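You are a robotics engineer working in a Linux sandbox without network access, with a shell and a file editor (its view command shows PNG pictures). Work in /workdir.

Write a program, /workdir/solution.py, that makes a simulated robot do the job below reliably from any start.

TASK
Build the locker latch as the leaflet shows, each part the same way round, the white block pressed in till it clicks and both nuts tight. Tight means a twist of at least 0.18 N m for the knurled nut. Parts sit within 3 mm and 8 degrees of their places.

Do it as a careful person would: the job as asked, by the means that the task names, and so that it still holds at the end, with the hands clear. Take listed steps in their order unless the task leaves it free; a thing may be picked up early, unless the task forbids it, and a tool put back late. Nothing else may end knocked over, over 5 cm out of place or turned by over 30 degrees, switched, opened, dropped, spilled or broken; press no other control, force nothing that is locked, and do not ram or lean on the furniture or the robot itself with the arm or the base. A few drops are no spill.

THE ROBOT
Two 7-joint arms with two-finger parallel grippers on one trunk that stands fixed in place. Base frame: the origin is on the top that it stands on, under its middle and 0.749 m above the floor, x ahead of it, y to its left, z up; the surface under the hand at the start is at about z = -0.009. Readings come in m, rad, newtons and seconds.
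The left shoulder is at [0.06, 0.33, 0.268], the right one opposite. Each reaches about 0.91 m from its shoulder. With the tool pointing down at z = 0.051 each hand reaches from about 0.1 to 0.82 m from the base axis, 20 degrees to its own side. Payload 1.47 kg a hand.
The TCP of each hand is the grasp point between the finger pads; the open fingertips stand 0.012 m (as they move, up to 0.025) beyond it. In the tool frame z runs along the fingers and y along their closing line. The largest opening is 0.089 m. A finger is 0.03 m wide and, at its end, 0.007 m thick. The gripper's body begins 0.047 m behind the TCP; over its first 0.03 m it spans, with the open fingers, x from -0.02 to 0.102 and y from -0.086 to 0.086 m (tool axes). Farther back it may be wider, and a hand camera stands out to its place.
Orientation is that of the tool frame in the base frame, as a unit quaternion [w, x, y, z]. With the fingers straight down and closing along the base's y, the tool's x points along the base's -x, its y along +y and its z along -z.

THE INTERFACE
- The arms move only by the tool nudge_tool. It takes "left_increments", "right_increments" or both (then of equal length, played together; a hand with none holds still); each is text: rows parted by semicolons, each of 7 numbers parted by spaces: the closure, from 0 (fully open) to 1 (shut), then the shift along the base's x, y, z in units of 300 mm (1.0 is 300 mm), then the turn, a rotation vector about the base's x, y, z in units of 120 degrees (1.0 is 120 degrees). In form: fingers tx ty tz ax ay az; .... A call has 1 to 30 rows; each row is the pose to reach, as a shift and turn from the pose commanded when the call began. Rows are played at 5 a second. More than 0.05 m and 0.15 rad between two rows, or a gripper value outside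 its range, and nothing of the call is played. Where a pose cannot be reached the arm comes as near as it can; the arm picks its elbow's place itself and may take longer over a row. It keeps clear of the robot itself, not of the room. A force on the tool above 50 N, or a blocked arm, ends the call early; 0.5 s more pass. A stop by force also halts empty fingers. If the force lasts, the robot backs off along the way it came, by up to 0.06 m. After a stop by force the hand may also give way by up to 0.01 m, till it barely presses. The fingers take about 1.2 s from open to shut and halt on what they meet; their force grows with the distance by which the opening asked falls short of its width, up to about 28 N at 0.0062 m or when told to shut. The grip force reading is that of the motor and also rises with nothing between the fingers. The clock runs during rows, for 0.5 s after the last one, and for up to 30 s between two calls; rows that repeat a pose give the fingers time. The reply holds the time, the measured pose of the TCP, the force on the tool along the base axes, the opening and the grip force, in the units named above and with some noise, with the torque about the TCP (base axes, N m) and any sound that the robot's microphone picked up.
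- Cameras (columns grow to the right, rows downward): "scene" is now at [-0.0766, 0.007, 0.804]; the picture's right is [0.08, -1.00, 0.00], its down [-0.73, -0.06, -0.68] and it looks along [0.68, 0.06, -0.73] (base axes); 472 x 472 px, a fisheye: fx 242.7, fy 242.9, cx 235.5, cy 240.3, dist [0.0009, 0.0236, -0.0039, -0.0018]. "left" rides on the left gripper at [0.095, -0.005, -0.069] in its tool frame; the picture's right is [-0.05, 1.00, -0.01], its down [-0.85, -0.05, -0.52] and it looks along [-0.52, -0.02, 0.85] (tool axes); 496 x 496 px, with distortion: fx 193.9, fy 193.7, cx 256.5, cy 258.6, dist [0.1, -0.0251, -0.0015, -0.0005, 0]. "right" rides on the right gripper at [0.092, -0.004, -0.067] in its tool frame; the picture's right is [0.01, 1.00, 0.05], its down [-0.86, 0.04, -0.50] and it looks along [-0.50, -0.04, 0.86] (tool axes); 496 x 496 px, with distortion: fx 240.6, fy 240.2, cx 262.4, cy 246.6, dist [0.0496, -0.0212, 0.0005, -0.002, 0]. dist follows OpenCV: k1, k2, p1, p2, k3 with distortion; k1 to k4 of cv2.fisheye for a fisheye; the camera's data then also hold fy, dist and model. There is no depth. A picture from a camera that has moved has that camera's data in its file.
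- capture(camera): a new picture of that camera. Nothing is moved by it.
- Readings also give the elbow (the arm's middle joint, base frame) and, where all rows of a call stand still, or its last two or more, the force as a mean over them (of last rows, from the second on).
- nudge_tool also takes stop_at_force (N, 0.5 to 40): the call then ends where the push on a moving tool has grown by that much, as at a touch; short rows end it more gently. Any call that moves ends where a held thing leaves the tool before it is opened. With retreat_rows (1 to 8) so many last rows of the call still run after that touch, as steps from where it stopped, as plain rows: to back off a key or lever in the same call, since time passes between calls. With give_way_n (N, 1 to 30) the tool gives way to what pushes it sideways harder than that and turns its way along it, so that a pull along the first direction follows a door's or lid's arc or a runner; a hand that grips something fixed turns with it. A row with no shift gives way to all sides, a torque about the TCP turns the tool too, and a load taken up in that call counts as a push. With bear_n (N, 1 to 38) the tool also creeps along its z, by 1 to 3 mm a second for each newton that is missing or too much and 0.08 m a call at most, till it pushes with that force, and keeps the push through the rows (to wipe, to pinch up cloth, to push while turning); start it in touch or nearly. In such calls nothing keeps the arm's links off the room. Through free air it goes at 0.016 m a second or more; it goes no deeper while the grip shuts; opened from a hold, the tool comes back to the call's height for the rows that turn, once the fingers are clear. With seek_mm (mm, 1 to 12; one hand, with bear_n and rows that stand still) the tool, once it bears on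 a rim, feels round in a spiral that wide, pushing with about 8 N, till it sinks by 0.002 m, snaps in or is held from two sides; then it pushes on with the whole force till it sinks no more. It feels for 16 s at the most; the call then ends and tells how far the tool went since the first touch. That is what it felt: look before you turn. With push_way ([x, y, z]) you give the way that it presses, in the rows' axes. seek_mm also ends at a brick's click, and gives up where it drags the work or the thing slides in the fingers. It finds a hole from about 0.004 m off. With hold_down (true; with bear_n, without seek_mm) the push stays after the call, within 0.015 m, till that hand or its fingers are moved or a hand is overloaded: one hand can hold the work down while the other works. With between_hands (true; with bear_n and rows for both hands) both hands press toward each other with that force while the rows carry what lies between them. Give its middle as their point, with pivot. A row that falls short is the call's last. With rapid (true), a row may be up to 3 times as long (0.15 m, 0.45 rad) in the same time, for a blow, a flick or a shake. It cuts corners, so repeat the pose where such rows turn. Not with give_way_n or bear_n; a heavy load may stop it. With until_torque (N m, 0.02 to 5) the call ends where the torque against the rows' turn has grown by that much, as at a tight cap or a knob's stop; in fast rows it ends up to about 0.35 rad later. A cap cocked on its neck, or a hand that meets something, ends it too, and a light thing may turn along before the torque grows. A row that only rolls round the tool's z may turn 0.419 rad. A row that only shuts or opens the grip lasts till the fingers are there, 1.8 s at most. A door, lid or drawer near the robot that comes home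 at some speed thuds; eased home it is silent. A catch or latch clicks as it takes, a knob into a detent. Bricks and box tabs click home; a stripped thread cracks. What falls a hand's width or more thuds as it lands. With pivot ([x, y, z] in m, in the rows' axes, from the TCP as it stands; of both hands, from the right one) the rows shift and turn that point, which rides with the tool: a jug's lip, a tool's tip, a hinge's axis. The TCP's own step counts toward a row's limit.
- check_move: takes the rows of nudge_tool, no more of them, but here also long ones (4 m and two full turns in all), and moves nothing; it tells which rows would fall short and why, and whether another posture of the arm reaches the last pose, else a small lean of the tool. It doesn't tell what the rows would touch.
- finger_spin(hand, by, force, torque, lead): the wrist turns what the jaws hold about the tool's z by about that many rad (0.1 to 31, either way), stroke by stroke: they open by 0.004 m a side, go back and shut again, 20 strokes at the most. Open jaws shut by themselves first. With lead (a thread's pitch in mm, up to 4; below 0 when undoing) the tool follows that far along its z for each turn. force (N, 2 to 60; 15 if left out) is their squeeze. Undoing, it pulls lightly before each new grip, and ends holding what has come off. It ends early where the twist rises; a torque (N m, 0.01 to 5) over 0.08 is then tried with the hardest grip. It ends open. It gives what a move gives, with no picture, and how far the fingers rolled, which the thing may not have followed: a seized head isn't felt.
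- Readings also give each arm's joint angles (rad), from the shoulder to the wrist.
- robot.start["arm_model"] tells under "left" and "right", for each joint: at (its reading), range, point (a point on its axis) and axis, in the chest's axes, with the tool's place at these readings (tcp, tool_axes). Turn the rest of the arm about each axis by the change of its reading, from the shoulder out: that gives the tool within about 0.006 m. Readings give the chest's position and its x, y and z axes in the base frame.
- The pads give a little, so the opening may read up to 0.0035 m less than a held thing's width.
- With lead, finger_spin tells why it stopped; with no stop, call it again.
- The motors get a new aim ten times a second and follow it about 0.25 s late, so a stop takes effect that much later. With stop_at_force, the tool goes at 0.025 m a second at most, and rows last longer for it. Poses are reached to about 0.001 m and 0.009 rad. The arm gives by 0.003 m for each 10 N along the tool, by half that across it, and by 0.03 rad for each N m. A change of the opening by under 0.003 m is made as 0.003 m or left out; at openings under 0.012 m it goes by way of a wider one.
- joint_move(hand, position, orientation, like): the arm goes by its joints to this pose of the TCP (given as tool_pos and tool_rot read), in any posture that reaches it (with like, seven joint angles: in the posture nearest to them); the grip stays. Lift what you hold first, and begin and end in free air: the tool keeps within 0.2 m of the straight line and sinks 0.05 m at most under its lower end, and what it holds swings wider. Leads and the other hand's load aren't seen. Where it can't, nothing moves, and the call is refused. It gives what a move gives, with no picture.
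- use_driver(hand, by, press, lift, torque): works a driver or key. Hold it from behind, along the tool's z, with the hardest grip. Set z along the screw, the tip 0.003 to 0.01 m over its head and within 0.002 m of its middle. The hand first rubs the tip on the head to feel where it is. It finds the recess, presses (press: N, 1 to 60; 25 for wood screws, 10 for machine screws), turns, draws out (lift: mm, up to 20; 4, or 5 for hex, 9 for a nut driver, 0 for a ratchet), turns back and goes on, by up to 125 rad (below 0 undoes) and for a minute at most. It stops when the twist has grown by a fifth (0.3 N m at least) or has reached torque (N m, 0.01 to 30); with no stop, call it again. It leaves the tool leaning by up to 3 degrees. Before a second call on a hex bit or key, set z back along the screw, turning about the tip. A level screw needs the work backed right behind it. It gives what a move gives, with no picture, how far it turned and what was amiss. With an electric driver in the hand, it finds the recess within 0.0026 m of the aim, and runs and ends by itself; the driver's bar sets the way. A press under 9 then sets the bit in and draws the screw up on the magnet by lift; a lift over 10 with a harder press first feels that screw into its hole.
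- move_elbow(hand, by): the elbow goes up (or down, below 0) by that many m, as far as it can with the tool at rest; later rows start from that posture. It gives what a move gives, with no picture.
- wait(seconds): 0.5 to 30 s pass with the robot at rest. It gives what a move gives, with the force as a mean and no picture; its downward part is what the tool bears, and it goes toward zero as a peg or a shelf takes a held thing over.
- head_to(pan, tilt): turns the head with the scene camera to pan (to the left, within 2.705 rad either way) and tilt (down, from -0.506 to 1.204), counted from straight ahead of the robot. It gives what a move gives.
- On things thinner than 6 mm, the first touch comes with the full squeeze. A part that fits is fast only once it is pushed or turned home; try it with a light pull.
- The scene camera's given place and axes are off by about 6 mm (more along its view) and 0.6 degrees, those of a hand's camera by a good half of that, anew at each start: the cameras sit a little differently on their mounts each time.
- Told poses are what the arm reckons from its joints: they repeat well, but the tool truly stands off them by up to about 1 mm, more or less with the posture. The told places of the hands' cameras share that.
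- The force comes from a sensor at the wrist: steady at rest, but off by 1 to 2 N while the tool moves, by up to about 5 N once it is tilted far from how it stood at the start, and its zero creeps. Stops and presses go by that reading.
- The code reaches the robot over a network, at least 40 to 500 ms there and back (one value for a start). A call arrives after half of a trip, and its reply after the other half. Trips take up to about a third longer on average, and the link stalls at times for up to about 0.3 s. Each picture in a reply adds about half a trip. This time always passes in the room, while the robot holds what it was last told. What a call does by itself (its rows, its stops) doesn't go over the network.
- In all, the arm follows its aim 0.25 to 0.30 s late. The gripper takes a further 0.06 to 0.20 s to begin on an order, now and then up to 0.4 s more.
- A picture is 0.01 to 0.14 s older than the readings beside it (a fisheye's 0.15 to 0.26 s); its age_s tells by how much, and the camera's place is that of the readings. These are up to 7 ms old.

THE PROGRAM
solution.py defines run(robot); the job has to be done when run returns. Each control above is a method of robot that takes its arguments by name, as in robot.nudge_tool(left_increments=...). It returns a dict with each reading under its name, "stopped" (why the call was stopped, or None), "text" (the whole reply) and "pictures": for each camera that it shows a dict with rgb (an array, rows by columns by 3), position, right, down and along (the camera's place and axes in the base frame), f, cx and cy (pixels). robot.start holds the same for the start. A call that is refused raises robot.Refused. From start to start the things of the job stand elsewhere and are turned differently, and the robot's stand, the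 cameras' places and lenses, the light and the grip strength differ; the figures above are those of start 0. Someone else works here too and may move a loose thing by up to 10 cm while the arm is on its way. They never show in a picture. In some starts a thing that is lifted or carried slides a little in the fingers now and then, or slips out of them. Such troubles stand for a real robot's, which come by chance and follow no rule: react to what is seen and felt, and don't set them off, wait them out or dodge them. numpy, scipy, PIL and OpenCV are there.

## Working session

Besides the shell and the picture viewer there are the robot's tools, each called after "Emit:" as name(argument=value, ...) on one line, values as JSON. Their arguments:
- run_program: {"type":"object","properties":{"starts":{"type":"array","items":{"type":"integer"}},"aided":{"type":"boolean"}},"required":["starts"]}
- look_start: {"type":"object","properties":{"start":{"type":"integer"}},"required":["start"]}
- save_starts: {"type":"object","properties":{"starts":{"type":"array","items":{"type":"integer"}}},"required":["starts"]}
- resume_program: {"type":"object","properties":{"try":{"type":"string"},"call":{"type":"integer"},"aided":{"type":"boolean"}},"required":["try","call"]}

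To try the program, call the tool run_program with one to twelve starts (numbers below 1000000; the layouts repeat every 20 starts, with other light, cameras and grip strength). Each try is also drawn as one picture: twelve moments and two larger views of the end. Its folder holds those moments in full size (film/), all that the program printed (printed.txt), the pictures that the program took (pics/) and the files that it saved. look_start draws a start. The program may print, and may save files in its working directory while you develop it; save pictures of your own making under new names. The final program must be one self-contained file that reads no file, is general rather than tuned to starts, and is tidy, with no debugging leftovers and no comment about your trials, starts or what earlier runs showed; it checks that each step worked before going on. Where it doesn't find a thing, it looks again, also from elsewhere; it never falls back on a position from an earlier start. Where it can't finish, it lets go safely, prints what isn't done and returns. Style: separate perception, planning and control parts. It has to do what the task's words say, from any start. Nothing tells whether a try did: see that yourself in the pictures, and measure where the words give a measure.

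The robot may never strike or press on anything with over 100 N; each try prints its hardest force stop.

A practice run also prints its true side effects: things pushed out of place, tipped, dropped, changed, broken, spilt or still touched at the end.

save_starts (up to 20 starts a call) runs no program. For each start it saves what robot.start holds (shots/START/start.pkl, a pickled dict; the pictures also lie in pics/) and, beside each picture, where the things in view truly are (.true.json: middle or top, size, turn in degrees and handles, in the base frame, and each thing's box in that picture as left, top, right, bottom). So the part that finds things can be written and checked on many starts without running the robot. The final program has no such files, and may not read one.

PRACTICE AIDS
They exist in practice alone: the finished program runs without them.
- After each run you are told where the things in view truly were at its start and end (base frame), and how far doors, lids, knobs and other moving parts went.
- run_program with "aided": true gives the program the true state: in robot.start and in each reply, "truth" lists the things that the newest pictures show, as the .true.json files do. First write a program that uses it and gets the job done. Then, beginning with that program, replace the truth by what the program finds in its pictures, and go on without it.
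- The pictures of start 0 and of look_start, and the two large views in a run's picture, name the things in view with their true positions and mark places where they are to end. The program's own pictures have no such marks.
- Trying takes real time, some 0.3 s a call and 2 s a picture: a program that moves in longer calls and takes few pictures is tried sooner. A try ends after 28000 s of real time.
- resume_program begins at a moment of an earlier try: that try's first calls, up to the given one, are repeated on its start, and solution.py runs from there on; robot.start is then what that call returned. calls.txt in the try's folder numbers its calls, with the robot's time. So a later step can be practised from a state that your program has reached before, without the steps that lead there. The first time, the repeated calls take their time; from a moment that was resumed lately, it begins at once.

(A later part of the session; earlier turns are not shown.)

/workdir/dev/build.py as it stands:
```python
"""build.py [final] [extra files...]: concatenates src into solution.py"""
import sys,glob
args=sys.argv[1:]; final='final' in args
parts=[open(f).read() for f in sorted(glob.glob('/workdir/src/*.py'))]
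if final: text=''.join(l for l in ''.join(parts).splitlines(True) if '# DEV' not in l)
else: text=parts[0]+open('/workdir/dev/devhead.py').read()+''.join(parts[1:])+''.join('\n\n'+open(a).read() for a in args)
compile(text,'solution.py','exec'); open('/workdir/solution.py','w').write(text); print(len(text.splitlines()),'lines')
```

```bash
cd /workdir && cat src/g_arm* src/e1_search*; cat dev/env.py dev/devhead.py dev/resume.py
```

```text
# =============================================================================
# Planning: arm kinematics and routes
# =============================================================================

ROW_SHIFT = 0.045
ROW_TURN = 0.132
MOST_ROWS = 30
CLEARANCE = 0.011


class Linkage:
    """The kinematics of one arm."""

    def __init__(self, model, chest):
        self.at, self.limits = np.array(model["at"]), np.array(model["range"])
        self.points, self.axes = chest(model["point"]), unit(model["axis"]) @ chest.rot.T
        u, _, vt = np.linalg.svd(np.array(model["tool_axes"]).T)
        self.tool = chest @ Pose(u @ vt, model["tcp"])
        self.shoulder, self.sense = self.points[0], np.sign(self.axes[0][2])

    def place(self, joints):
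        """The tool's pose, and a point and the axis of each joint."""
        rot, pos = np.eye(3), np.zeros(3)
        points, axes = np.empty((7, 3)), np.empty((7, 3))
        for i in range(7):
            points[i], axes[i] = rot @ self.points[i] + pos, rot @ self.axes[i]
            rot = rot @ turn(self.axes[i] * (joints[i] - self.at[i]))
            pos = points[i] - rot @ self.points[i]
        return Pose(rot, pos) @ self.tool, points, axes

    def limbs(self, joints):
        """Points along the arm from the shoulder to the flange."""
        _, points, axes = self.place(joints)
        bend = points[4] + axes[4] * (axes[4] @ (points[3] - points[4]))
        line = [points[0], points[3], bend, points[4], points[6]]
        return np.vstack([np.linspace(a, b, int(norm(b - a) / 0.05) + 2)
                          for a, b in zip(line, line[1:])])

    def solve(self, joints, goal, freedom=np.ones(7), steps=40):
        """The joints that reach a pose with the least change, or None."""
        joints = np.array(joints, float)
        for _ in range(steps):
            tool, points, axes = self.place(joints)
            error = tool.step_to(goal)
            if norm(error) < 5e-4:
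                return joints
            slopes = np.vstack([np.cross(axes, tool.pos - points).T, axes.T]) * freedom
            change = slopes.T @ np.linalg.solve(slopes @ slopes.T + 1e-4 * np.eye(6), error)
            joints += change * min(1, 0.35 / max(np.abs(change).max(), 1e-9))
        return None

    def slack(self, joints):
        """How far the nearest joint is from its end."""
        return float(np.minimum(joints - self.limits[:, 0], self.limits[:, 1] - joints).min())

    def strain(self, joints):
        """A cost for postures near a joint's end or with the wrist or the elbow straight."""
        return (4 * max(0.4 - self.slack(joints), 0) + 4 * max(0.35 - abs(joints[5]), 0)
                + 2 * max(0.9 - joints[3], 0) + 0.5 * abs(joints[2]) + (joints[5] < 0))

    def postures(self, goal):
        """Yields postures that reach a pose: the plain one, then with the elbow or wrist turned."""
        side = bearing(goal([0, 0, -0.25]) - self.shoulder)
        roll = self.sense * wrap(side - heading_of(goal))
        for swing, flip in ((0, 0), (0.7, 0), (-0.7, 0), (0, 1), (0.5, 1), (-0.5, 1)):
            seed = [self.sense * side - swing, 0, swing, 2.2, flip * np.pi,
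                    0.94 - 1.88 * flip, roll + flip * np.pi]
            joints = self.solve(seed, goal, np.array([1, 1, 0, 1, 1, 1, 1]))
            if joints is not None:
                joints[::2] = wrap(joints[::2])
                if self.slack(joints) > 0.08:
                    yield joints

    def follow(self, joints, poses):
        """The postures in which the arm would pass these poses, or None if it can't."""
        passed = []
        for pose in poses:
            reached = self.solve(joints, pose, steps=8)
            if (reached is None or np.abs(reached - joints).max() > 0.7
                    or self.slack(reached) < min(0.04, self.slack(joints))):
                return None
            joints = reached
            passed.append(joints)
        return passed

    def effort(self, joints, poses):
        """The worst strain on the way along these poses; infinite if it can't be gone."""
        passed = self.follow(joints, poses)
        return np.inf if passed is None else max(map(self.strain, [joints, *passed]))

    def best_posture(self, goal, then=()):
        """The least effort for reaching a pose and going on from it, and the posture for that."""
        best = np.inf, None
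        for joints in self.postures(goal):
            best = cheapest([best, (self.effort(joints, then), joints)])[0]
            if best[0] < 0.4:
                break
        return best


def track(start, goal, laps=0, round_about=None, step=ROW_SHIFT):
    """Row poses from one tool pose to another, straight or in an arc round a point."""
    swing = wrap(heading_of(goal) - heading_of(start)) + 2 * np.pi * laps
    lean = turn_vector(start.rot.T @ turn_z(-swing) @ goal.rot)
    centre, arc = np.zeros(3), 0.0
    if round_about is not None:
        centre = round_about
        arc = wrap(bearing(goal.pos - centre) - bearing(start.pos - centre))
    first, last = start.pos - centre, turn_z(-arc) @ (goal.pos - centre)
    length = norm(last - first) + abs(arc) * max(norm(first[:2]), norm(last[:2]))
    count = int(max(length / step, (abs(swing) + norm(lean)) / ROW_TURN)) + 1
    return [Pose(turn_z(swing * f) @ start.rot @ turn(lean * f),
                 centre + turn_z(arc * f) @ (first + (last - first) * f))
            for f in np.arange(1, count + 1) / count]


def at_least(pose, height):
    return pose.raised(max(height - pose.pos[2], 0))


@dataclass
class Space:
    """The room in which one arm moves, with its fingers so far open and perhaps a load.

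    On longer ways the hand and its load stay above the floor. `other_arm` is among the obstacles.
    """
    linkage: Linkage
    obstacles: list
    opening: float
    load: Body = None
    floor: float = 0.0
    other_arm: list = ()

    def bodies(self, tool):
        carried = [Body(self.load.shape, tool @ self.load.pose)] if self.load else []
        return [gripper(tool, self.opening), *carried]

    def room(self, tool, limit=0.015):
        """The least gap between the hand with its load and anything else."""
        return min(body.gap(other, limit) for body in self.bodies(tool) for other in self.obstacles)

    def dip(self, tool):
        """How far the hand or its load reaches under the floor."""
        return self.floor - min(body.corners[:, 2].min() for body in self.bodies(tool))

    def limbs_clear(self, joints):
        points = self.linkage.limbs(joints)
        points = points[np.linalg.norm(points - self.linkage.shoulder, axis=1) > 0.2]
        return all(body.distances(points, 0.06).min() > 0.05 for body in self.obstacles)

    def approach(self, tool, then=()):
        """The effort and the posture for reaching a pose and going on from it, if the arm has room."""
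        if any(gripper(tool.raised(rise), 0.04).gap(body, MM) < 0 for body in self.other_arm for rise in (0, 0.04)):
            return np.inf, None
        effort, posture = self.linkage.best_posture(tool, then)
        return (effort, posture) if posture is not None and self.limbs_clear(posture) else (np.inf, None)

    def carry(self, start, joints, goal):
        """The effort and a rough way from one low pose to another. A change of posture costs much."""
        effort = self.approach(goal.raised(0.04), [goal])[0]
        if effort < np.inf:
            for laps, about in self.manners(start, goal):
                way = [start, *track(start.raised(0.06), goal.raised(0.06), laps, about)[1::2], goal.raised(0.06), goal]
                passed = self.linkage.follow(joints, way)
                if passed and self.limbs_clear(passed[-1]):
                    return max(map(self.linkage.strain, passed[len(passed) // 3:])), way
        return effort + 4, [start]

    def manners(self, start, goal):
        """Turning the short or the long way, going straight or round the shoulder."""
        swing = wrap(heading_of(goal) - heading_of(start))
        return itertools.product((0, -np.sign(swing)), (None, self.linkage.shoulder))

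    def lifted_clear(self, tool):
        """The pose raised till it has room, or None."""
        for rise in max(self.dip(tool) - 0.02, 0) + np.array([0, 0.01, 0.025, 0.05, 0.1]):
            if self.room(tool.raised(rise)) > CLEARANCE + 2 * MM:
                return tool.raised(rise)
        return None

    def passable(self, poses):
        """Whether a way has the usual clearance; near an end that has less, less will do."""
        ends = [(end.pos, self.room(end)) for end in (poses[0], poses[-1])]
        halves = [a.stepped(a.step_to(b) / 2) for a, b in zip(poses, poses[1:])]
        return all(self.room(pose) > min(CLEARANCE, *(room - 2 * MM + 0.1 * norm(pose.pos - end) for end, room in ends))
                   for pose in poses[1:-1] + halves)

    def routes(self, start, joints, goal):
        """Yields clear ways to a pose, low ones first, each with the posture at its end."""
        ends = start, goal
        room = min(map(self.room, ends))
        low = max(end.pos[2] + self.dip(end) for end in ends)
        heights = [low, *(max(low, start.pos[2], goal.pos[2]) + np.array([0, 0.02, 0.05, 0.1, 0.16, 0.24]))]
        if max(map(self.dip, ends)) < 0.025 and room > CLEARANCE:
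            heights.insert(0, -np.inf)
        for laps, about in self.manners(start, goal):
            for height in heights:
                first, last = (at_least(end, height) for end in ends)
                rise = track(start, first) + [first] if height > start.pos[2] else []
                fall = [last] + track(last, goal, step=0.02) if height > goal.pos[2] else []
                level = track(first, last, laps, about)
                if self.passable([first] + level) and all(self.room(p) > min(room, 0) - MM for p in rise + fall):
                    passed = self.linkage.follow(joints, rise + level + fall)
                    if passed and all(self.limbs_clear(posture) for posture in passed[::-3]):
                        yield rise + level + fall, passed[-1]
                    break

    def swing_clear(self, joints, posture):
        """Whether the arm can go straight by its joints from one posture to another."""
        return all(self.room(self.linkage.place(between)[0], 0.04) > 0.03 and self.limbs_clear(between)
                   for between in np.linspace(joints, posture, 25))

    def way_to(self, hub, tool, joints):
        """A route from a pose to a point that hardly turns the wrist, or None."""
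        shoulder = self.linkage.shoulder
        swings = wrap(bearing(hub - shoulder) - bearing(tool.pos - shoulder)), 0.0
        return next((route for swing in swings
                     for route in self.routes(tool, joints, Pose(turn_z(swing) @ tool.rot, hub))), None)

    def detour(self, start, joints, goal, posture, height):
        """A way to a roomy spot, the posture to change to there, and the way on to the goal; or None."""
        hubs = [self.linkage.shoulder * [1, 1, 0] + reach * flat(side * DEG) + UP * height
                for reach in (0.33, 0.43) for side in range(-60, 61, 20)]
        for hub in sorted(hubs, key=lambda hub: norm(hub - start.pos) + norm(hub - goal.pos)):
            if all(self.room(Pose(tool_axes(k * np.pi / 3), hub), 0.05) > 0.04 for k in range(6)):
                there, back = self.way_to(hub, start, joints), self.way_to(hub, goal, posture)
                if there and back and self.swing_clear(there[1], back[1]):
                    return there[0], back[1], back[0][::-1] + [goal]
        return None


# =============================================================================
# Perception: searching pictures for things
# =============================================================================

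def spot_case(view):
    """The rough pose of the case in an overview: dark pockets inside a wooden frame."""
    step = 2.5 * MM
    cells = grid(0.35, 0.5, step) + [0.38, 0, 0.01]
    pixels = view.project(cells)
    colours = sample(view.colours, pixels)
    detail = np.clip(colours - cv2.GaussianBlur(colours, (0, 0), 4), -0.15, 0.15)
    detail *= view.sees(pixels)[..., None]
    plan = grid(0.125, 0.125, step) / USUAL_SCALE
    distance, solid = CASE_IN_JIG.cast(plan.reshape(-1, 3) + UP, -UP[None])
    seen = np.where(np.isfinite(distance), CASE_IN_JIG.materials[solid], "").reshape(plan.shape[:2])
    best = -np.inf, None
    for yaw in range(0, 360, 3):
        score = sum(cv2.filter2D(channel, -1, ndimage.rotate(np.float32(seen == material), -yaw,
                                                             reshape=False, order=1))
                    for material, channel in (("wood", detail[..., 2]), ("black", -detail[..., 0])))
        if score.max() > best[0]:
            best = score.max(), level_pose(cells.reshape(-1, 3)[score.argmax()] - 6 * MM * UP, yaw * DEG)
    return best[1]


def sweep_edges(view, shape, pose, shifts, step):
    """For each shift of a shape, how well its edges lie along the view's, from -1 to 1."""
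    index, crease = shape.visible_edges(pose.local(view.pose.pos))
    index = index[~crease]
    index = index[::len(index) // 150 + 1]
    world = pose(shape.points[index])
    along = unit(view.project(world + shape.tangents[index] @ pose.rot.T * MM) - view.project(world))
    double = np.c_[along[:, 1] ** 2 - along[:, 0] ** 2, -2 * along[:, 0] * along[:, 1]]
    blur = 1 if step < 2.5 * view.pixel_size(pose(shape.middle)) else 2
    grain = sample(view.grain(blur), view.project(world + shifts[:, None]))
    return np.average((grain * double).sum(axis=2), axis=1, weights=shape.lengths[index])


def search_edges(views, shape, pose, half, yaws, step):
    """The level shift and turn of a pose that puts a shape best on the edges in the views."""
    shifts = grid(*half, step).reshape(-1, 3) @ turn_z(pose.yaw).T
    best = -np.inf, pose
    for yaw in yaws:
        turned = Pose(turn_z(yaw) @ pose.rot, pose.pos)
        scores = sum(sweep_edges(view, shape, turned, shifts, step) for view in views)
        if scores.max() > best[0]:
            best = scores.max(), turned.shifted(shifts[scores.argmax()])
    return best[1]


def case_in_view(view, shape, starts):
    """The case's pose as one view alone tells it, fitted from the best of some starts, and its support."""
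    poses = [fit_pose([view], shape, start, [0.01] * 3 + [0.02, 0.02, 0.04], reaches)
             for start in starts for reaches in ((8, 6, 4, 3, 2, 1.5), (3, 2, 1.5))]
    return max(((pose, edge_support([view], shape, pose)[0]) for pose in poses), key=lambda fit: fit[1])


def fingers_in_view(view, tool):
    """The pose that the open fingers seem to have."""
    pose = search_edges([view], OPEN_FINGERS, tool, (0.015, 0.015), [0], 1.5 * MM)
    return fit_pose([view], OPEN_FINGERS, pose, [0.005] * 3 + [0.01] * 3, (8, 6, 4, 3, 2))


def calibrate(views, hand_views, rough):
    """Finds the kit's scale and the case's pose, and sets the mounts of the cameras.

    The views of the case may stand a little off their told places, as the arms do.
    Each hand view comes with the tool's pose. Also gives the views that agree.
    """
    mounts, first = [view.mount for view, _ in hand_views], 7 + 6 * len(hand_views)
    fingers = [(EdgeMatch(view, OPEN_FINGERS, fingers_in_view(view, tool), 2), tool) for view, tool in hand_views]
    spread = np.r_[0.05, [0.02] * 3, 0, 0, 0.05, ([0.005] * 3 + [0.008] * 3) * len(mounts),
                   ([0.12 * MM] * 3 + [0.0005] * 3) * len(views)]

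    def apply(unknowns):
        for mount, values in zip(mounts, unknowns[7:first].reshape(-1, 6)):
            mount[:] = values
        return [rough.stepped(unknowns[1:7] + off) for off in unknowns[first:].reshape(-1, 6)]

    def misses(unknowns):
        scale = (USUAL_SCALE + unknowns[0]) / size
        return np.concatenate([match.misses(pose, scale) for match, pose in zip(matches, apply(unknowns))]
                              + [match.misses(tool) for match, tool in fingers])

    poses = [search_edges([view], USUAL_CASE, rough, (0.03, 0.03), np.arange(-4, 5, 2) * DEG, 2.5 * MM)
             for view in views]
    unknowns, shape, size = np.zeros(len(spread)), USUAL_CASE, USUAL_SCALE
    for depths in ((-7 * MM, 0, 7 * MM), (0,), (0,)):
        fits = [case_in_view(view, shape, [pose.shifted(unit(pose.pos - view.pose.pos) * depth) for depth in depths])
                for view, pose in zip(views, poses)]
        agree = [support > max(0.35, *(0.85 * fit[1] for fit, other in zip(fits, views) if other.camera == view.camera))
                 for view, (_, support) in zip(views, fits)]
        note("   case in views", np.array([f[1] for f in fits]))  # DEV
        matches = [EdgeMatch(view, shape, pose, 2) for view, (pose, _) in zip(views, fits)]
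        weights = np.concatenate([match.weights * good for match, good in zip(matches, agree)]
                                 + [2 * match.weights for match, _ in fingers])
        for tolerance in (30, 5, 1.5, 0.9):
            unknowns = robust_solve(misses, weights, unknowns, spread, tolerance)
        poses, size = apply(unknowns), USUAL_SCALE + unknowns[0]
        shape = CASE_IN_JIG.scaled(size)
    note("calibrated", size, np.ravel(mounts) * 1000, "jitter", unknowns[first:].reshape(-1, 6).std(0) * 1000)  # DEV
    return size, rough.stepped(unknowns[1:7]), list(itertools.compress(views, agree))
import sys,pickle,glob,time,os,json
sys.path.insert(0,'/workdir/dev')
from mont import mont
def note(*a): print(*a)
def keep(*a,**k): pass
def mark(*a,**k): pass
_ST={}
for _f in sorted(glob.glob('/workdir/src/*.py')): exec(compile(open(_f).read(),_f,'exec'))
np.set_printoptions(precision=2,suppress=True,linewidth=190)
def qpose(st,h):
    q=st[h+'_tool_rot']; return Pose(Rotation.from_quat(list(q[1:])+[q[0]]).as_matrix(),st[h+'_tool_pos'])
def draw(v,bodies,k=2,gain=1.4,box=None):
    """picture with model edges; box=(cx,cy,half) crop"""
    if box is None: n=int(v.rgb.shape[0]*k); A=np.array([[k,0,(k-1)/2],[0,k,(k-1)/2]],float)
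    else: n=k; k=n/(2*box[2]); A=np.array([[k,0,n/2-k*box[0]],[0,k,n/2-k*box[1]]])
    im=np.clip(cv2.warpAffine(np.float32(v.rgb),A,(n,n),flags=cv2.INTER_CUBIC)*gain,0,255).astype(np.uint8)
    for b in bodies:
        i,_=b.shape.visible_edges(b.pose.local(v.pose.pos)); w=b.pose(b.shape.points[i]); w=w[v.pose.local(w)[:,2]>0.005]
        for p in (v.project(w)*k+A[:,2]).clip(-100,5000): cv2.circle(im,(int(p[0]*16),int(p[1]*16)),10,(255,0,255),-1,cv2.LINE_AA,4)
    return im
def around(v,b,n=240,gain=1.4,more=(),pad=1.2):
    al=v.project(b.corners).clip(0,496); lo,hi=al.min(0),al.max(0); c=(lo+hi)/2
    return draw(v,[b,*more],n,gain,(c[0],c[1],(hi-lo).max()/2*pad+4))
def label(im,t,y=12):
    cv2.putText(im,t,(2,y),cv2.FONT_HERSHEY_SIMPLEX,0.42,(255,255,0),1,cv2.LINE_AA); return im
def load(run):
    d=glob.glob(f'/workdir/runs/{run}_*' if isinstance(run,str) else f'/workdir/runs/{run:03d}_*')[0]; f=open(d+'/shots.pkl','rb'); out=[]
    while True:
        try: out.append(pickle.load(f))
        except Exception: return out
def trace(*a): pass
def tag(t): pass
class FakeRobot:
    """kinematic stand-in for dry runs"""
    class Refused(Exception): pass
    def __init__(s,n):
        s.start=pickle.load(open(f'/workdir/shots/{n}/start.pkl','rb')); s.start['truth']=[]
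        for c in ('scene','left','right'):
            for t in json.load(open(f'/workdir/shots/{n}/pics/000_{c}.true.json'))['things']:
                if not any(u['name']==t['name'] and u['centre']==t['centre'] for u in s.start['truth']): s.start['truth'].append(t)
        s.st=dict(s.start); s.st['stopped']=None; s.st['text']=''; s.L={h:Linkage(s.start['arm_model'][h],Pose(pos=s.start['chest position'])) for h in HANDS}; s.jm=0
    def put(s,h,q):
        t=s.L[h].place(q)[0]; x,y,z,w=Rotation.from_matrix(t.rot).as_quat(); s.st.update({h+'_joint angles':list(q),h+'_tool_pos':list(t.pos),h+'_tool_rot':[w,x,y,z]})
    def nudge_tool(s,**k):
        h='left' if 'left_increments' in k else 'right'; R=np.array([r.split() for r in k[h+'_increments'].split(';')],float); t=qpose(s.st,h); assert len(R)<=30
        P=[t.stepped(r[1:]*np.repeat([.3,120*DEG],3)) for r in R]; q=np.array(s.st[h+'_joint angles'])
        for a,b in zip([t]+P,P):
            d=a.step_to(b); assert norm(d[:3])<=.05 and norm(d[3:])<=.15,d; q2=s.L[h].solve(q,b); q=q2 if q2 is not None else (print('IKFAIL',q,b.pos),q)[1]
        s.put(h,q); s.st[h+'_opening']=(1-R[-1,0])*.089; s.st['t']+=len(R)*.2+.8; return s.st
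    def joint_move(s,hand,position,orientation,like): s.put(hand,np.array(like)); s.st['t']+=5; s.jm+=1; return s.st
    def check_move(s,**k): return s.st
    capture=head_to=wait=check_move
def shots(d):
    f=open(d+'/shots.pkl','rb'); out=[]
    while True:
        try: out.append(pickle.load(f))
        except Exception: return out
DATA={int(d.split('start')[1]):d for d in ['/workdir/runs/011_start0','/workdir/runs/011_start1']+glob.glob('/workdir/runs/012_*')}
def truths(S):
    T=[]
    for p in S:
        for t in p['st'].get('truth') or []:
            if not any(u['name']==t['name'] and norm(np.subtract(u['centre'],t['centre']))<0.005 for u in T): T.append(t)
    return T
class Replay:
    class Refused(Exception): pass
    def __init__(s,S): s.S=S; s.start=dict(S[0]['st']); s.rig=Rig(s,Scene())
    def capture(s,camera): return dict(s.p['st'],pictures={camera:s.p})
    def view(s,i):
        s.p=s.S[i]; v=s.rig.look(s.p['cam']); v.tag=s.p['tag']; v.cam=s.p['cam']; v.i=i; return v
def calibrated(n):
    S=shots(DATA[n]); R=Replay(S); k,rot,pos,M=pickle.load(open('/workdir/dev/cal.pkl','rb'))[n]
    for c in M: R.rig.mounts[c][:]=M[c]
    return [R.view(i) for i in range(len(S)) if S[i]['tag']!='leaflet'],k,Pose(rot,pos),truths(S)
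def true_parts(n,k):
    br,bp,res=pickle.load(open('/workdir/dev/true.pkl','rb'))[n]; kit={q.name:q.scaled(k) for q in KIT}
    return Pose(br,bp),[(kit[a],Pose(r,p),t) for a,r,p,t in res]
def stream(f):
    f=open(f,'rb'); out=[]
    while True:
        try: out.append(pickle.load(f))
        except Exception: return out
class Run:
    """a finished try: views and the scene as they were at each mark"""
    def __init__(s,d):
        s.d=d if '/' in d else glob.glob('/workdir/runs/%03d_start%s'%(int(d.split(':')[0]),d.split(':')[1]))[0]; s.S=shots(s.d); s.M=stream(s.d+'/marks.pkl'); s.R=Replay(s.S); s.kinds=None
    def at(s,call): return min(s.M,key=lambda m:abs(m['call']-call))
    def scene(s,m):
        z=m['scene']; sc=Scene(); k=z['scale']; P=lambda p:p and Pose(*p)
        sc.set_board(k,P(z['board'])); sc.case=Body(CASE.scaled(k),P(z['case'])); sc.leaflet=Body(EASEL,P(z['leaflet']),.006); sc.colours=z['colours']
        if z['basket']: sc.basket=Body(FULL_BASKET.scaled(z['basket'][1]),P(z['basket'][0]),.004)
        s.kinds=sc.kinds=s.kinds or [q.scaled(k) for q in KIT]; sc.parts=[Part(q) for q in sc.kinds for _ in q.seats]
        for p,(a,b) in zip(sc.parts,z['parts']): p.pose,p.seat=P(a),b
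        for c in z['mounts']: s.R.rig.mounts[c][:]=z['mounts'][c]
        s.R.rig.scene=sc; return sc,[q for q in sc.kinds if q.name==m['name']][0],P(m['pose'])
    def views(s,ii): return [s.R.view(i) for i in ii]

import pickle as _pk, time as _time, traceback as _tb
_LOG = open("log.txt", "w"); _SHOTS = open("shots.pkl", "wb"); _ST = {"calls": 0, "shots": 0, "t": 0, "tag": "", "t0": _time.time()}
np.set_printoptions(precision=2, suppress=True, linewidth=200)
def note(*a):
    print("[%d c%d s%d r%d]" % (_ST["t"], _ST["calls"], _ST["shots"], _time.time() - _ST["t0"]), *[("%.4g" % x if isinstance(x, float) else x) for x in a], file=_LOG); _LOG.flush()
def tag(t): _ST["tag"] = t
def trace(control, arguments, reply):
    _ST["calls"] += 1; _ST["t"] = reply.get("t", _ST["t"])
    known = ("_tool_pos", "_tool_rot", "_force", "_wrist_torque", "_opening", "joint angles", "_elbow", "chest position", "chest axes", "head pan, tilt", "pictures", "truth", "text", "mean force", "tool's z of", "every row is in reach", "taken")
    extra = {k: v for k, v in reply.items() if k != "t" and not k.endswith(known) and v is not None}
    if extra or control not in ("nudge_tool", "capture", "check_move", "wait"):
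        note("   >", control, {k: (np.round(v, 2) if isinstance(v, list) else v) for k, v in arguments.items() if "increments" not in k and k not in ("orientation", "like")}, str(extra).replace("the force on the tool changed by as much as was asked; the commanded pose now lies on the row's line, as far along as the tool got", "force")[:420])
def keep(camera, picture, state):
    p = dict(picture); p["cam"] = camera; p["tag"] = _ST["tag"]; p["call"] = _ST["calls"]
    p["st"] = {k: v for k, v in state.items() if k not in ("pictures", "text")}
    _pk.dump(p, _SHOTS); _SHOTS.flush(); _ST["shots"] += 1
_MARKS = open("marks.pkl", "wb")
def _pp(p): return None if p is None else (p.rot, p.pos)
def mark(scene, what, kind, pose, count, *values):
    name = [k.name for k in scene.kinds if k.shape is kind.shape][0]
    state = dict(scale=scene.board.shape.size[0] / 0.78, board=_pp(scene.board.pose), case=_pp(scene.case.pose), leaflet=_pp(scene.leaflet.pose), colours=scene.colours,
                 basket=scene.basket and (_pp(scene.basket.pose), scene.basket.shape.size[0] / 0.176), parts=[(_pp(p.pose), p.seat) for p in scene.parts], mounts=_ST.get("mounts"))
    _pk.dump(dict(what=what, name=name, pose=_pp(pose), shots=list(range(_ST["shots"] - count, _ST["shots"])), values=values, call=_ST["calls"], scene=state), _MARKS); _MARKS.flush()
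"""resume.py run:start call [experiment.py]: solution.py that goes on from that call with the scene as it was"""
import sys,pickle,glob,base64,subprocess
d=glob.glob('/workdir/runs/%03d_start%s'%(int(sys.argv[1].split(':')[0]),sys.argv[1].split(':')[1]))[0]; call=int(sys.argv[2])
f=open(d+'/marks.pkl','rb'); M=[]
while True:
    try: M.append(pickle.load(f))
    except Exception: break
m=[m for m in M if m['call']<=call][-1]; print(m['what'],m['name'],m['call'],[b for a,b in m['scene']['parts']])
open('/workdir/dev/_resume.py','w').write('''
import base64 as _b
_M = _pk.loads(_b.b64decode(%r)); _ST["calls"] = %d
def _restore(job):
    z, sc, rig = _M["scene"], job.scene, job.rig; k = z["scale"]; P = lambda p: p and Pose(*p)
    sc.set_board(k, P(z["board"])); sc.case = Body(CASE.scaled(k), P(z["case"])); sc.leaflet = Body(EASEL, P(z["leaflet"]), .006); sc.colours = z["colours"]
    if z["basket"]: sc.basket = Body(FULL_BASKET.scaled(z["basket"][1]), P(z["basket"][0]), .004)
    sc.kinds = [q.scaled(k) for q in KIT]; sc.parts = [Part(q) for q in sc.kinds for _ in q.seats]
    for p, (a, b) in zip(sc.parts, z["parts"]): p.pose, p.seat, p.fastened = P(a), b, b is not None
    for c in z["mounts"]: rig.mounts[c][:] = z["mounts"][c]
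    for arm in rig.arms: arm.choose_rest(); arm.closure = max(1 - arm.opening / WIDEST, 0)
    arm = rig.arm = max(rig.arms, key=lambda a: norm(a.tool.pos - a.rest.pos))
    kind = [q for q in sc.kinds if q.name == _M["name"]][0]
    if _M["what"] == "check":
        part = [p for p in sc.loose(kind) if not p.pose][0]; part.seat = int(np.argmin([norm(sc.seat_pose(kind, s).pos - _M["pose"][1]) for s in range(len(kind.seats))])); part.pose = sc.seat_pose(kind, part.seat); part.fastened = True
    if _M["what"] == "load" and rig.state[arm.hand + "_grasp_force"] > 10:
        arm.load = Body(kind.shape, Pose(*_TOOLS[arm.hand]).inv() @ P(_M["pose"])); arm.closure = 1; job.fitter.width = arm.opening
    return kind
def run(robot):
    job = Job(robot); kind = _restore(job); job.lookout.survey = lambda: None
    try: experiment(job, kind)
    except Exception: note(_tb.format_exc()); print("CRASH", _tb.format_exc()[-300:])
def experiment(job, kind): job.build()
'''%(base64.b64encode(pickle.dumps(m)).decode(),call))
f=open(d+'/shots.pkl','rb')
for i in range(m['shots'][-1]+1): p=pickle.load(f)
from scipy.spatial.transform import Rotation
T={h:(Rotation.from_quat(list(p['st'][h+'_tool_rot'][1:])+[p['st'][h+'_tool_rot'][0]]).as_matrix().tolist(),list(map(float,p['st'][h+'_tool_pos']))) for h in ('left','right')}
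open('/workdir/dev/_resume.py','a').write('_TOOLS = %r\n'%T)
subprocess.run(['python3','/workdir/dev/build.py','/workdir/dev/_resume.py']+sys.argv[3:])
```

```bash
cd /workdir && cat dev/sm.sh dev/lg.sh; for s in 0 3 4 5 7 12 13; do echo "== $s"; grep -E "SETBACK|Traceback|transfer" runs/020_start$s/log.txt | cut -c1-130 | tail -9; cat runs/020_start$s/printed.txt | tail -2; done
```

```text
# sm.sh run start [regex]: the main events
W=${W:-130} bash /workdir/dev/lg.sh $1 $2 ${A:-0} ${B:-99999} | grep -E "${3:-transfer|SETBACK|no view|Error|way back|refused|miss}" | cut -d' ' -f1,3- | sed -E 's/(latch|door|brass|knurled) //; s/ (block|circuit)//; s/transfer/T/; s/-0\. /0 /g; s/\. / /g; s/\.\]/]/g'
# lg.sh run start from-call to-call [exclude regex]
awk -v a=$3 -v b=$4 '{ if ($2 ~ /^c[0-9]+$/) c=substr($2,2)+0; if (c>=a && c<=b) print }' /workdir/runs/$(printf %03d $1)_start$2/log.txt | grep -v -E "case in view|'stop_at_force'.*: force\"|${5:-zzzz}" | sed -E 's/^\[[0-9]+ (c[0-9]+ s[0-9]+) r[0-9]+\]/\1/; s/ +/ /g; s/\[ /[/g' | cut -c1-${W:-170}
== 0
[2171 c1172 s176 r3691] SETBACK spacer it doesn't go in
[2206 c1198 s182 r3743] transfer spacer seat right 1.595 13.35 [-0.    0.   34.44] [ 0. -0. -1.] [-0.  0. -1.]
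[2327 c1272 s190 r4074] SETBACK spacer it doesn't go in
[2368 c1303 s198 r4126] transfer spacer seat right 0.9948 13.35 [-0.    0.   32.04] [-0.  0. -1.] [ 0.  0. -1.]
[2438 c1351 s206 r4304] SETBACK spacer it doesn't go in
[2475 c1382 s214 r4359] transfer spacer seat right 2.001 13.35 [-0.    0.   32.04] [ 0. -0. -1.] [-0.  0. -1.]
[2569 c1438 s222 r4585] SETBACK spacer it doesn't go in
[2612 c1470 s230 r4642] transfer spacer seat right 2.003 13.35 [-0.    0.   32.04] [-0.  0. -1.] [ 0.  0. -1.]
[2683 c1518 s238 r4819] SETBACK spacer it doesn't go in
Stopped: the spacer couldn't be built in.
== 3
[1390 c1025 s186 r2334] SETBACK latch cover it doesn't go in
[1410 c1041 s189 r2360] transfer latch cover seat right 1.314 42.5 [ 0.    0.   28.39] [-0. -0. -1.] [ 0.  0. -1.]
[1474 c1089 s197 r2486] SETBACK latch cover it doesn't go in
[1498 c1106 s200 r2517] transfer latch cover seat right 1.289 42.5 [ 0.    0.   28.39] [ 0.  0. -1.] [-0.  0. -1.]
[1564 c1155 s208 r2665] SETBACK latch cover it doesn't go in
[1587 c1172 s211 r2697] transfer latch cover seat left 1.911 13.52 [ 1.5   0.   30.88] [-0. -0. -1.] [-0.  0. -1.]
[1610 c1183 s213 r2722] SETBACK latch cover it slipped out of the fingers
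[1629 c1204 s219 r2745] transfer latch cover seat left 1.483 13.52 [-1.5   0.   30.88] [ 0. -0. -1.] [ 0.  0. -1.]
[1691 c1254 s227 r2883] SETBACK latch cover it doesn't go in
Stopped: the latch cover couldn't be built in.
== 4
[552 c314 s73 r903] SETBACK door ejector the right arm has no clear way there
[595 c325 s76 r943] transfer door ejector seat right 1.62 40.33 [-0.   -4.84 31.6 ] [-0.  0. -1.] [-0.  0. -1.]
[632 c327 s76 r1115] SETBACK door ejector the right arm has no clear way there
[675 c338 s79 r1150] transfer door ejector seat right 2.257 11.5 [ 0.   -1.5  31.51] [ 0.  0. -1.] [-0.  0. -1.]
[711 c340 s79 r1292] SETBACK door ejector the right arm has no clear way there
[754 c351 s82 r1327] transfer door ejector seat right 2.329 40.33 [-0.   -4.84 31.6 ] [ 0. -0. -1.] [ 0.  0. -1.]
[790 c353 s82 r1473] SETBACK door ejector the right arm has no clear way there
[833 c364 s85 r1510] transfer door ejector seat right 2.621 40.33 [-0.   -4.84 31.6 ] [-0.  0. -1.] [-0.  0. -1.]
[869 c366 s85 r1656] SETBACK door ejector the right arm has no clear way there
Stopped: the door ejector couldn't be built in.
== 5
[475 c229 s51 r803] SETBACK terminal block the left arm has no clear way there
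[544 c247 s54 r868] transfer terminal block free left 5.476 20.8 [ 0.  23.4 25.8] [-0.42 -0.   -0.91] [ 0.91  0.   -0.42]
[594 c254 s54 r1065] SETBACK terminal block the left arm has no clear way there
[664 c272 s57 r1134] transfer terminal block free left 5.479 20.8 [  0.  -23.4  25.8] [-0.42 -0.   -0.91] [ 0.91  0.   -0.42]
[714 c279 s57 r1285] SETBACK terminal block the left arm has no clear way there
[785 c297 s60 r1343] transfer terminal block free left 6.481 20.8 [ 0.  23.4 25.8] [-0.42 -0.   -0.91] [ 0.91  0.   -0.42]
[836 c304 s60 r1538] SETBACK terminal block the left arm has no clear way there
[906 c322 s63 r1602] transfer terminal block free left 6.48 20.8 [  0.  -23.4  25.8] [-0.42 -0.   -0.91] [ 0.91  0.   -0.42]
[958 c329 s63 r1790] SETBACK terminal block the left arm has no clear way there
Stopped: the terminal block couldn't be built in.
== 7
[882 c434 s91 r1256] SETBACK door ejector the right arm has no clear way there
[987 c465 s97 r1346] transfer door ejector seat right 5.863 11.41 [ 0.    8.3  33.69] [-0.26 -0.   -0.97] [-0.26  0.   -0.97]
[1040 c473 s97 r1526] SETBACK door ejector the right arm has no clear way there
[1145 c504 s103 r1621] transfer door ejector seat right 6.864 11.41 [ 0.    8.3  33.69] [-0.26 -0.   -0.97] [-0.26  0.   -0.97]
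[1196 c511 s103 r1799] SETBACK door ejector the right arm has no clear way there
[1301 c542 s109 r1901] transfer door ejector seat right 7.864 11.41 [ 0.    8.3  33.69] [-0.26 -0.   -0.97] [-0.26  0.   -0.97]
[1353 c549 s109 r2028] SETBACK door ejector the right arm has no clear way there
[1457 c580 s115 r2122] transfer door ejector seat left 8.854 11.41 [ 0.    3.   31.49] [-0. -0. -1.] [-0.  0. -1.]
[1583 c633 s117 r2283] SETBACK door ejector it slipped out of the fingers
Stopped: the door ejector couldn't be built in.
== 12
[139 c106 s31 r189] transfer door sensor seat right 1.149 26.76 [ 0.    0.   31.45] [ 0. -0. -1.] [ 0.  0. -1.]
[186 c142 s39 r254] transfer relay circuit seat right 0.6564 15.1 [-1.91  0.   32.3 ] [-0. -0. -1.] [-0.  0. -1.]
Stopped: no terminal block is to be found.
== 13
[1210 c726 s126 r2055] SETBACK spacer the left arm has no clear way there
[1285 c747 s129 r2125] transfer spacer seat left 4.408 13.65 [ 5.74  0.   32.62] [-0.26  0.   -0.97] [-0.26  0.   -0.97]
[1344 c755 s129 r2261] SETBACK spacer the left arm has no clear way there
[1419 c776 s132 r2328] transfer spacer seat left 4.421 13.65 [-5.74  0.   32.62] [-0.26 -0.   -0.97] [-0.26  0.   -0.97]
[1477 c784 s132 r2462] SETBACK spacer the left arm has no clear way there
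[1553 c805 s135 r2528] transfer spacer seat left 5.416 13.65 [ 5.74  0.   32.62] [-0.26 -0.   -0.97] [-0.26  0.   -0.97]
[1614 c813 s135 r2663] SETBACK spacer the left arm has no clear way there
[1691 c834 s138 r2734] transfer spacer seat left 5.416 13.65 [-5.74  0.   32.62] [-0.26  0.   -0.97] [-0.26  0.   -0.97]
[1749 c842 s138 r2875] SETBACK spacer the left arm has no clear way there
Stopped: the spacer couldn't be built in.
```

```bash
cd /workdir && cat dev/t_plan.py dev/t_audit.py dev/t_find.py; cat src/b_solids.py | sed -n 60,175p
```

```text
exec(open('/workdir/dev/env.py').read())
cv2.setNumThreads(1)
def note(*a): pass
def tl(t): return '%d/%d/%d'%(heading_of(t)/DEG,np.arcsin(t.rot[2,0])/DEG,np.arcsin(t.rot[2,1])/DEG)
for n in map(int,sys.argv[2:]):
    f=f'/workdir/dev/sc{n}.pkl'
    if not os.path.exists(f):
        V,k,C,T=calibrated(n)
        sc=Scene(); sc.locate(C); sc.find_leaflet(V[:1],(.2,.06),6*MM,.03); sc.measure(V,k,C); sc.find_leaflet(V[1:],(.02,.02),4*MM,.006)
        for v in V: sc.read(v)
        sc.find_basket(V); sc.find_parts(V[1:]); pickle.dump(sc,open(f,'wb'))
    sc=pickle.load(open(f,'rb')); R=FakeRobot(n); busy=None; tools={h:qpose(R.st,h) for h in HANDS}; out=[]
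    for q in sc.kinds:
        for seat in range(len(q.seats)):
            part=sc.loose(q)[0]; line=''
            for step in range(3 if part.pose else 0):
                t=time.time(); P=Planner(sc,part,{h:Space(R.L[h],sc.obstacles(),.05) for h in HANDS},tools,busy)
                m=P.to_seat(seat); direct=m is not None; m=m or P.to_free_spot()
                if not m: line+=' NONE %.0fs'%(time.time()-t); break
                busy=m.hand; tools[busy]=m.place@m.hold
                line+=' [%s %s c%.1f w%.0f %s>%s %.0fs]'%('seat' if direct else 'FREE',m.hand[0],m.cost,m.width*1000,tl(m.pick@m.hold),tl(m.place@m.hold),time.time()-t)
                if direct: break
                up=max(q.rests,key=lambda r:r@m.place.rot[2]); part.pose=q.resting(up,m.place.yaw,np.r_[m.place(q.shape.middle)[:2],sc.board.pose.pos[2]])
            if not part.pose or 'FREE' in line or 'NONE' in line or m.cost>2 or time.time()-t>6: print(n,q.name,line,flush=True)
            part.pose,part.seat=sc.seat_pose(q,seat),seat
exec(open('/workdir/dev/env.py').read())
cv2.setNumThreads(1)
log=[]
def note(*a): log.append(a)
out=[]
for d in sys.argv[2:]:
    r=Run(d); line=[]
    for m in r.M:
        if m['what']=='check' and not (d=='20:0' and m['call']>900):
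            sc,k,p=r.scene(m); V=r.views(m['shots']); seat=int(np.argmin([norm(sc.seat_pose(k,s).pos-p.pos) for s in range(len(k.seats))]))
            for v in V: sc.anchor(v,Body(k.shape,sc.seat_pose(k,seat)))
            sh=min(a[-1] for a in log[-len(V):]); q=sc.seated_pose(V,k,seat); a=log[-1]; line.append('%s%s %.2f/%.2f %.1f,%.1f,%.1f'%('' if q else '!',k.name.split()[-1][:4],a[2],sh,*a[5][:3]))
            part=[x for x in sc.loose(k) if not x.pose][0]; part.pose=q or p
            T=[t for v in V for t in r.S[v.i]['st']['truth']]
            for kk in sc.kinds:
                for s in range(len(kk.seats)):
                    P=sc.seat_pose(kk,s); b=Body(kk.shape,P); there=any(t['name']==kk.name and norm(np.array(t['centre'])-b.middle)<.004 for t in T)
                    scr=[x for x in sc.opaque(sc.case) if norm(x.middle-b.middle)>.003 or x.shape is not kk.shape]
                    P2=fit_pose(V,kk.shape,P,[MM,MM,.5*MM,0,0,.05],screens=scr); share,L=edge_support(V,kk.shape,P2,scr); col=np.mean([sweep_colours(v,kk.shape,P2,np.zeros((1,3)),scr) for v in V])
                    out.append((d,m['call'],k.name,kk.name,there,share,L,col))
    print(d,'; '.join(line),flush=True)
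pickle.dump(out,open(sys.argv[1],'wb'))
exec(open('/workdir/dev/env.py').read())
cv2.setNumThreads(1)
LOG=[]
def note(*a): LOG.append(a)
ims=[]
for n in map(int,sys.argv[2:]):
    V,k,C,T=calibrated(n); B,P=true_parts(n,k); TT={u['name']:u for u in T}; LOG.clear()
    sc=Scene(); sc.locate(C); sc.find_leaflet(V[:1],(.2,.06),6*MM,.03); sc.measure(V,k,C); sc.find_leaflet(V[1:],(.02,.02),4*MM,.006)
    for v in V: sc.read(v)
    t=time.time(); sc.find_basket(V); b=TT['returns basket']; t1=time.time(); sc.find_parts(V[1:])
    print(n,'basket err',(B.rot.T@(sc.basket.pose.pos-b['centre'])*1000)[:2],round(sc.basket.pose.yaw/DEG-b['yaw'],1),round((sc.basket.shape.size[0]-b['size'][0])*500,1),[round(float(a[-1]),2) for a in LOG if a[0]=='basket'],'times %.1f %.1f'%(t1-t,time.time()-t1))
    for q in KIT:
        sco=[round(float(a[3]),2) for a in LOG if len(a)==5 and isinstance(a[1],str) and a[1]==q.name]; r=[]
        for q2,p,tl in P:
            if q2.name!=q.name: continue
            c=[(norm(p(q2.shape.middle)-x.body.middle),x) for x in sc.parts if x.kind.name==q.name and x.pose]
            if not c: r.append('MISSING'); continue
            d,x=min(c,key=lambda a:a[0]); a=q2.turn_between(p,x.pose)/DEG if q.turns<5 else angle_between(p.rot[:,2],x.pose.rot[:,2])/DEG
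            if q.name in('spacer','knurled nut'): a=min(a,180-a)
            if d>2.5*MM or a>4 or 5<tl<85:
                r.append('err %.1f %.0f tilt %d/%d'%(d*1000,a,angle_between(x.pose.rot[:,2],UP)/DEG,tl))
                for v in sc.open_views(V[1:],x.body.middle,0.02,2): ims.append(label(around(v,x.body,200,1.6,pad=1.6),f'{n} {q.name}'))
        lead=[round(float(a[4]),2) for a in LOG if len(a)==5 and isinstance(a[1],str) and a[1]==q.name and a[3]>.55]
        if r or min(lead+[1])<0.05 or (sorted(sco)[::-1]+[0,0])[len(q.seats)-1]<1.0 or (sorted(sco)[::-1]+[0,0,0])[len(q.seats)]>0.55: print('    ',q.name,[(i,x) for i,x in enumerate(sco) if x>.4],lead,r)
    for a in LOG:
        if len(a)==5 and isinstance(a[1],str) and a[3]>0.7 and min(norm((p(q2.shape.middle)*1000-a[2])[:2]) for q2,p,_ in P)>25:
            q=[x.kind for x in sc.parts if x.kind.name==a[1]][0]; s_,p,_=sc.recognise_at(V[1:],q,a[2]/1000); b=Body(q.shape,p)
            for v in sc.open_views(V[1:],b.middle,0.02,1): ims.append(label(around(v,b,200,1.6,pad=2.6),f'FALSE {n} {q.name[:6]} {s_:.2f}'))
if ims: mont(ims,f'/workdir/v/{sys.argv[1]}.png',8,1,False)

def rod(material, radius, span, at=(0, 0, 0), axis=2):
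    return lathe(material, [(radius, h) for h in span], at, axis)


class Shape:
    """A union of solids, with sample points along its edges."""

    def __init__(self, solids, spacing=1.2 * MM):
        self.solids, self.spacing = solids, spacing
        self.materials = np.array([s.material for s in solids])
        self.corners = np.vstack([s.corners for s in solids])
        self.planes = np.vstack([s.planes for s in solids]).astype(np.float32)
        self.first_plane = np.cumsum([0] + [len(s.planes) for s in solids[:-1]])
        low, high = self.corners.min(axis=0), self.corners.max(axis=0)
        self.middle, self.size = (low + high) / 2, high - low
        self.radius = np.linalg.norm(self.corners - self.middle, axis=1).max()
        samples = np.vstack([self._edge_samples(i) for i in range(len(solids))])
        self.points, self.tangents, self.side_a, self.side_b = np.split(samples[:, :12], 4, axis=1)
        self.lengths, self.owner = samples[:, 12], samples[:, 13].astype(int)
        self.sharp = (self.side_a * self.side_b).sum(axis=1) < np.cos(25 * DEG)
        touching = np.array([s.depth(self.points) > -0.15 * MM for s in solids])
        unlike = self.materials[:, None] != self.materials[self.owner]
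        self.border = (touching & unlike).any(axis=0)

    def _edge_samples(self, index):
        solid, rows = self.solids[index], []
        for a, b, side_a, side_b in solid.edges():
            count = max(1, round(norm(b - a) / self.spacing))
            shared = np.r_[unit(b - a), side_a, side_b, norm(b - a) / count, index]
            places = a + np.outer((np.arange(count) + 0.5) / count, b - a)
            rows.append(np.c_[places, np.tile(shared, (count, 1))])
        rows = np.vstack(rows)
        for other in self.solids:
            if other is not solid:
                slack = -0.01 * MM if other.material == solid.material else 0.01 * MM
                rows = rows[other.depth(rows[:, :3]) < slack]
        return rows

    def scaled(self, scale):
        return Shape([Solid(s.material, s.corners * scale / MM) for s in self.solids], self.spacing)

    def cast(self, origins, rays, shrink=0.0):
        """For each ray, how far along it the shape begins (or inf) and with which solid."""
        normals = self.planes[:, :3].T
        rate = rays.astype(np.float32) @ normals
        rate[rate == 0] = 1e-12
        reach = -(origins @ normals + self.planes[:, 3] + shrink).astype(np.float32) / rate
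        entering = rate < 0
        enter = np.maximum.reduceat(np.where(entering, reach, -np.inf), self.first_plane, axis=1)
        leave = np.minimum.reduceat(np.where(entering, np.inf, reach), self.first_plane, axis=1)
        enter[(enter > leave) | (leave < 0)] = np.inf
        return enter.min(axis=1), enter.argmin(axis=1)

    def visible_edges(self, eye):
        """The edge samples that show from this point, and which of them are mere creases."""
        rays = self.points - eye
        front_a = (rays * self.side_a).sum(axis=1) < 0
        front_b = (rays * self.side_b).sum(axis=1) < 0
        shown = np.flatnonzero((front_a != front_b) | (front_a & self.sharp))
        shown = shown[self.cast(eye, rays[shown], 0.02 * MM)[0] > 1]
        return shown, (front_a & front_b & ~self.border)[shown]

    def distances(self, points, limit):
        """How far points lie outside, at least; no more than the limit."""
        result = np.full(len(points), float(limit))
        near = (np.abs(points - self.middle) < self.size / 2 + limit).all(axis=1)
        if near.any():
            beyond = self.planes[:, :3] @ points[near].T.astype(np.float32) + self.planes[:, 3:]
            nearest = np.maximum.reduceat(beyond, self.first_plane).min(axis=0)
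            result[near] = np.minimum(nearest, limit)
        return result


@dataclass(eq=False)
class Body:
    """A shape at a place. The hands keep the margin away from it."""
    shape: Shape
    pose: Pose
    margin: float = 0.0

    @property
    def middle(self):
        return self.pose(self.shape.middle)

    @property
    def corners(self):
        return self.pose(self.shape.corners)

    def hulls(self):
        """For each solid, points that span it."""
        return [self.pose(np.vstack([solid.corners, self.shape.points[self.shape.owner == i]]))
                for i, solid in enumerate(self.shape.solids)]

    def distances(self, points, limit):
        return self.shape.distances(self.pose.local(points), limit + self.margin) - self.margin

    def gap(self, other, limit):
        """The room between two bodies beyond their margins; no more than the limit."""
        reach = limit + self.margin + other.margin
        for a, b in ((self, other), (other, self)):
            outside = np.abs(a.pose.local(b.middle) - a.shape.middle) - a.shape.size / 2
            if norm(np.maximum(outside, 0)) > b.shape.radius + reach:
                return limit
        return min(a.shape.distances((a.pose.inv() @ b.pose)(b.shape.points), reach).min()
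                   for a, b in ((self, other), (other, self))) - reach + limit

    def hides(self, eye, points):
        """Which points it covers when seen from the eye."""
        start = self.pose.local(eye)
        rays = self.pose.local(points) - start
        aside = np.linalg.norm(np.cross(unit(rays), self.shape.middle - start), axis=1)
        hidden = aside < self.shape.radius + MM
        if hidden.any():
            hidden[hidden] = self.shape.cast(start, rays[hidden], -0.7 * MM)[0] < 1
        return hidden
```

```bash
cd /workdir && grep -n "transfer knurled" runs/020_start8/log.txt | cut -c1-80; W=260 bash dev/lg.sh 20 8 0 9999 "proof|bear " | awk '/transfer knurled/{f=1} f' | head -50
```

```text
620:[1536 c1219 s227 r2876] transfer knurled nut seat right 0.5619 24.87 [-0.  0
643:[1743 c1279 s244 r3369] transfer knurled nut seat right 1.221 24.87 [-0.  0.
c1219 s227 transfer knurled nut seat right 0.5619 24.87 [-0. 0. 26.] [0. 0. -1.] [-0. 0. -1.]
c1223 s228 hover 0.8132 [0.02 0.28 0. -0. 0. -0.84]
c1225 s228 at grip [-0.15 -0.26 0.11 -1.25 -4.24 0.42] [0.4 -0.2 0. ]
c1226 s228 closed 24.3 24.87 [-0.6 -0.2 0.1]
c1227 s229 load [0.14 -0.08 0. 0.92 4.29 -0.37] 0.6482 148.1 24.3
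c1231 s230 load [-0.01 -0.05 -0.63 0.58 1.48 0.01] 0.586 148.5 24.3
c1231 s230 case [0.85 0.03 0.44 0.15 1.44 -1.55] 0.7381 884
c1232 s230 lower 12.02 [-0.01 0.34 12.03 -1.73 -0.9 0.63] [-0.1 -0.1 0.3] False
c1233 s230 lower 7.024 [-0.21 0.24 7.23 -1.73 -0.9 0.63] [0.4 0.2 0. ] False
c1234 s230 lower 2 [0.02 0.43 5.73 -2.04 1.91 0.62] [0.4 0.3 0.9] True
c1235 s230 > finger_spin {'hand': 'right', 'by': 25.0, 'force': 15.0, 'torque': 0.25, 'lead': 1.0} {'fingers rolled': 19.373, 'strokes': 7}
c1236 s230 > finger_spin {'hand': 'right', 'by': 25.0, 'force': 15.0, 'torque': 0.25, 'lead': 1.0} {'stopped': 'the twist at the wrist rose to the torque asked for', 'fingers rolled': 14.8, 'strokes': 7}
c1259 s238 check knurled nut 0.9374 0 0.7124 [2.01 0.11 0.7 8.53 -15.28 -1.81]
c1269 s241 check knurled nut 0.814 0 0.6842 [1.75 0.03 0.37 -5.65 -2.22 -3.04]
c1279 s244 inspect knurled nut [468.68 -473.22 16.83] 1.014 0.6639
c1279 s244 transfer knurled nut seat right 1.221 24.87 [-0. 0. 26.] [0. 0. -1.] [-0. 0. -1.]
c1283 s245 hover 0.9741 [0.43 -0.58 0. 0. 0. -0.28]
c1285 s245 at grip [0.32 -0.16 0.12 3.11 -0.64 4.84] [0.1 -0.2 0.2]
c1286 s245 closed 24.3 24.87 [0.3 -0.2 0.2]
c1287 s246 load [0.01 0.37 0.03 0.5 3.84 -0.09] 0.6404 151.6 24.3
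c1291 s247 load [0.11 0.12 1.43 -0.45 3.17 0.31] 0.7242 151.6 24.3
c1291 s247 case [0.23 0.49 0.13 0.14 0.75 -2.53] 0.7647 646.2
c1292 s247 lower 12.02 [-0.05 0.02 11.79 3.59 4. -3.3 ] [0.1 -0.3 0.3] False
c1293 s247 lower 7.024 [0.29 0.08 7.19 1.98 2.82 -3.31] [0.2 0. -0.3] False
c1294 s247 lower 2 [0.79 0.28 4.89 1.98 2.82 -3.31] [0. 0. 0.6] True
c1295 s247 > finger_spin {'hand': 'right', 'by': 25.0, 'force': 15.0, 'torque': 0.25, 'lead': 1.0} {'fingers rolled': 16.755, 'strokes': 6}
c1296 s247 > finger_spin {'hand': 'right', 'by': 25.0, 'force': 15.0, 'torque': 0.25, 'lead': 1.0} {'fingers rolled': 15.708, 'strokes': 6}
c1297 s247 > finger_spin {'hand': 'right', 'by': 25.0, 'force': 15.0, 'torque': 0.25, 'lead': 1.0} {'stopped': 'the twist at the wrist rose to the torque asked for', 'fingers rolled': 1.885, 'strokes': 3}
c1311 s251 check knurled nut 0.9753 0 0.7256 [1.39 0.41 0.57 -3.27 -3.9 17.45]
```

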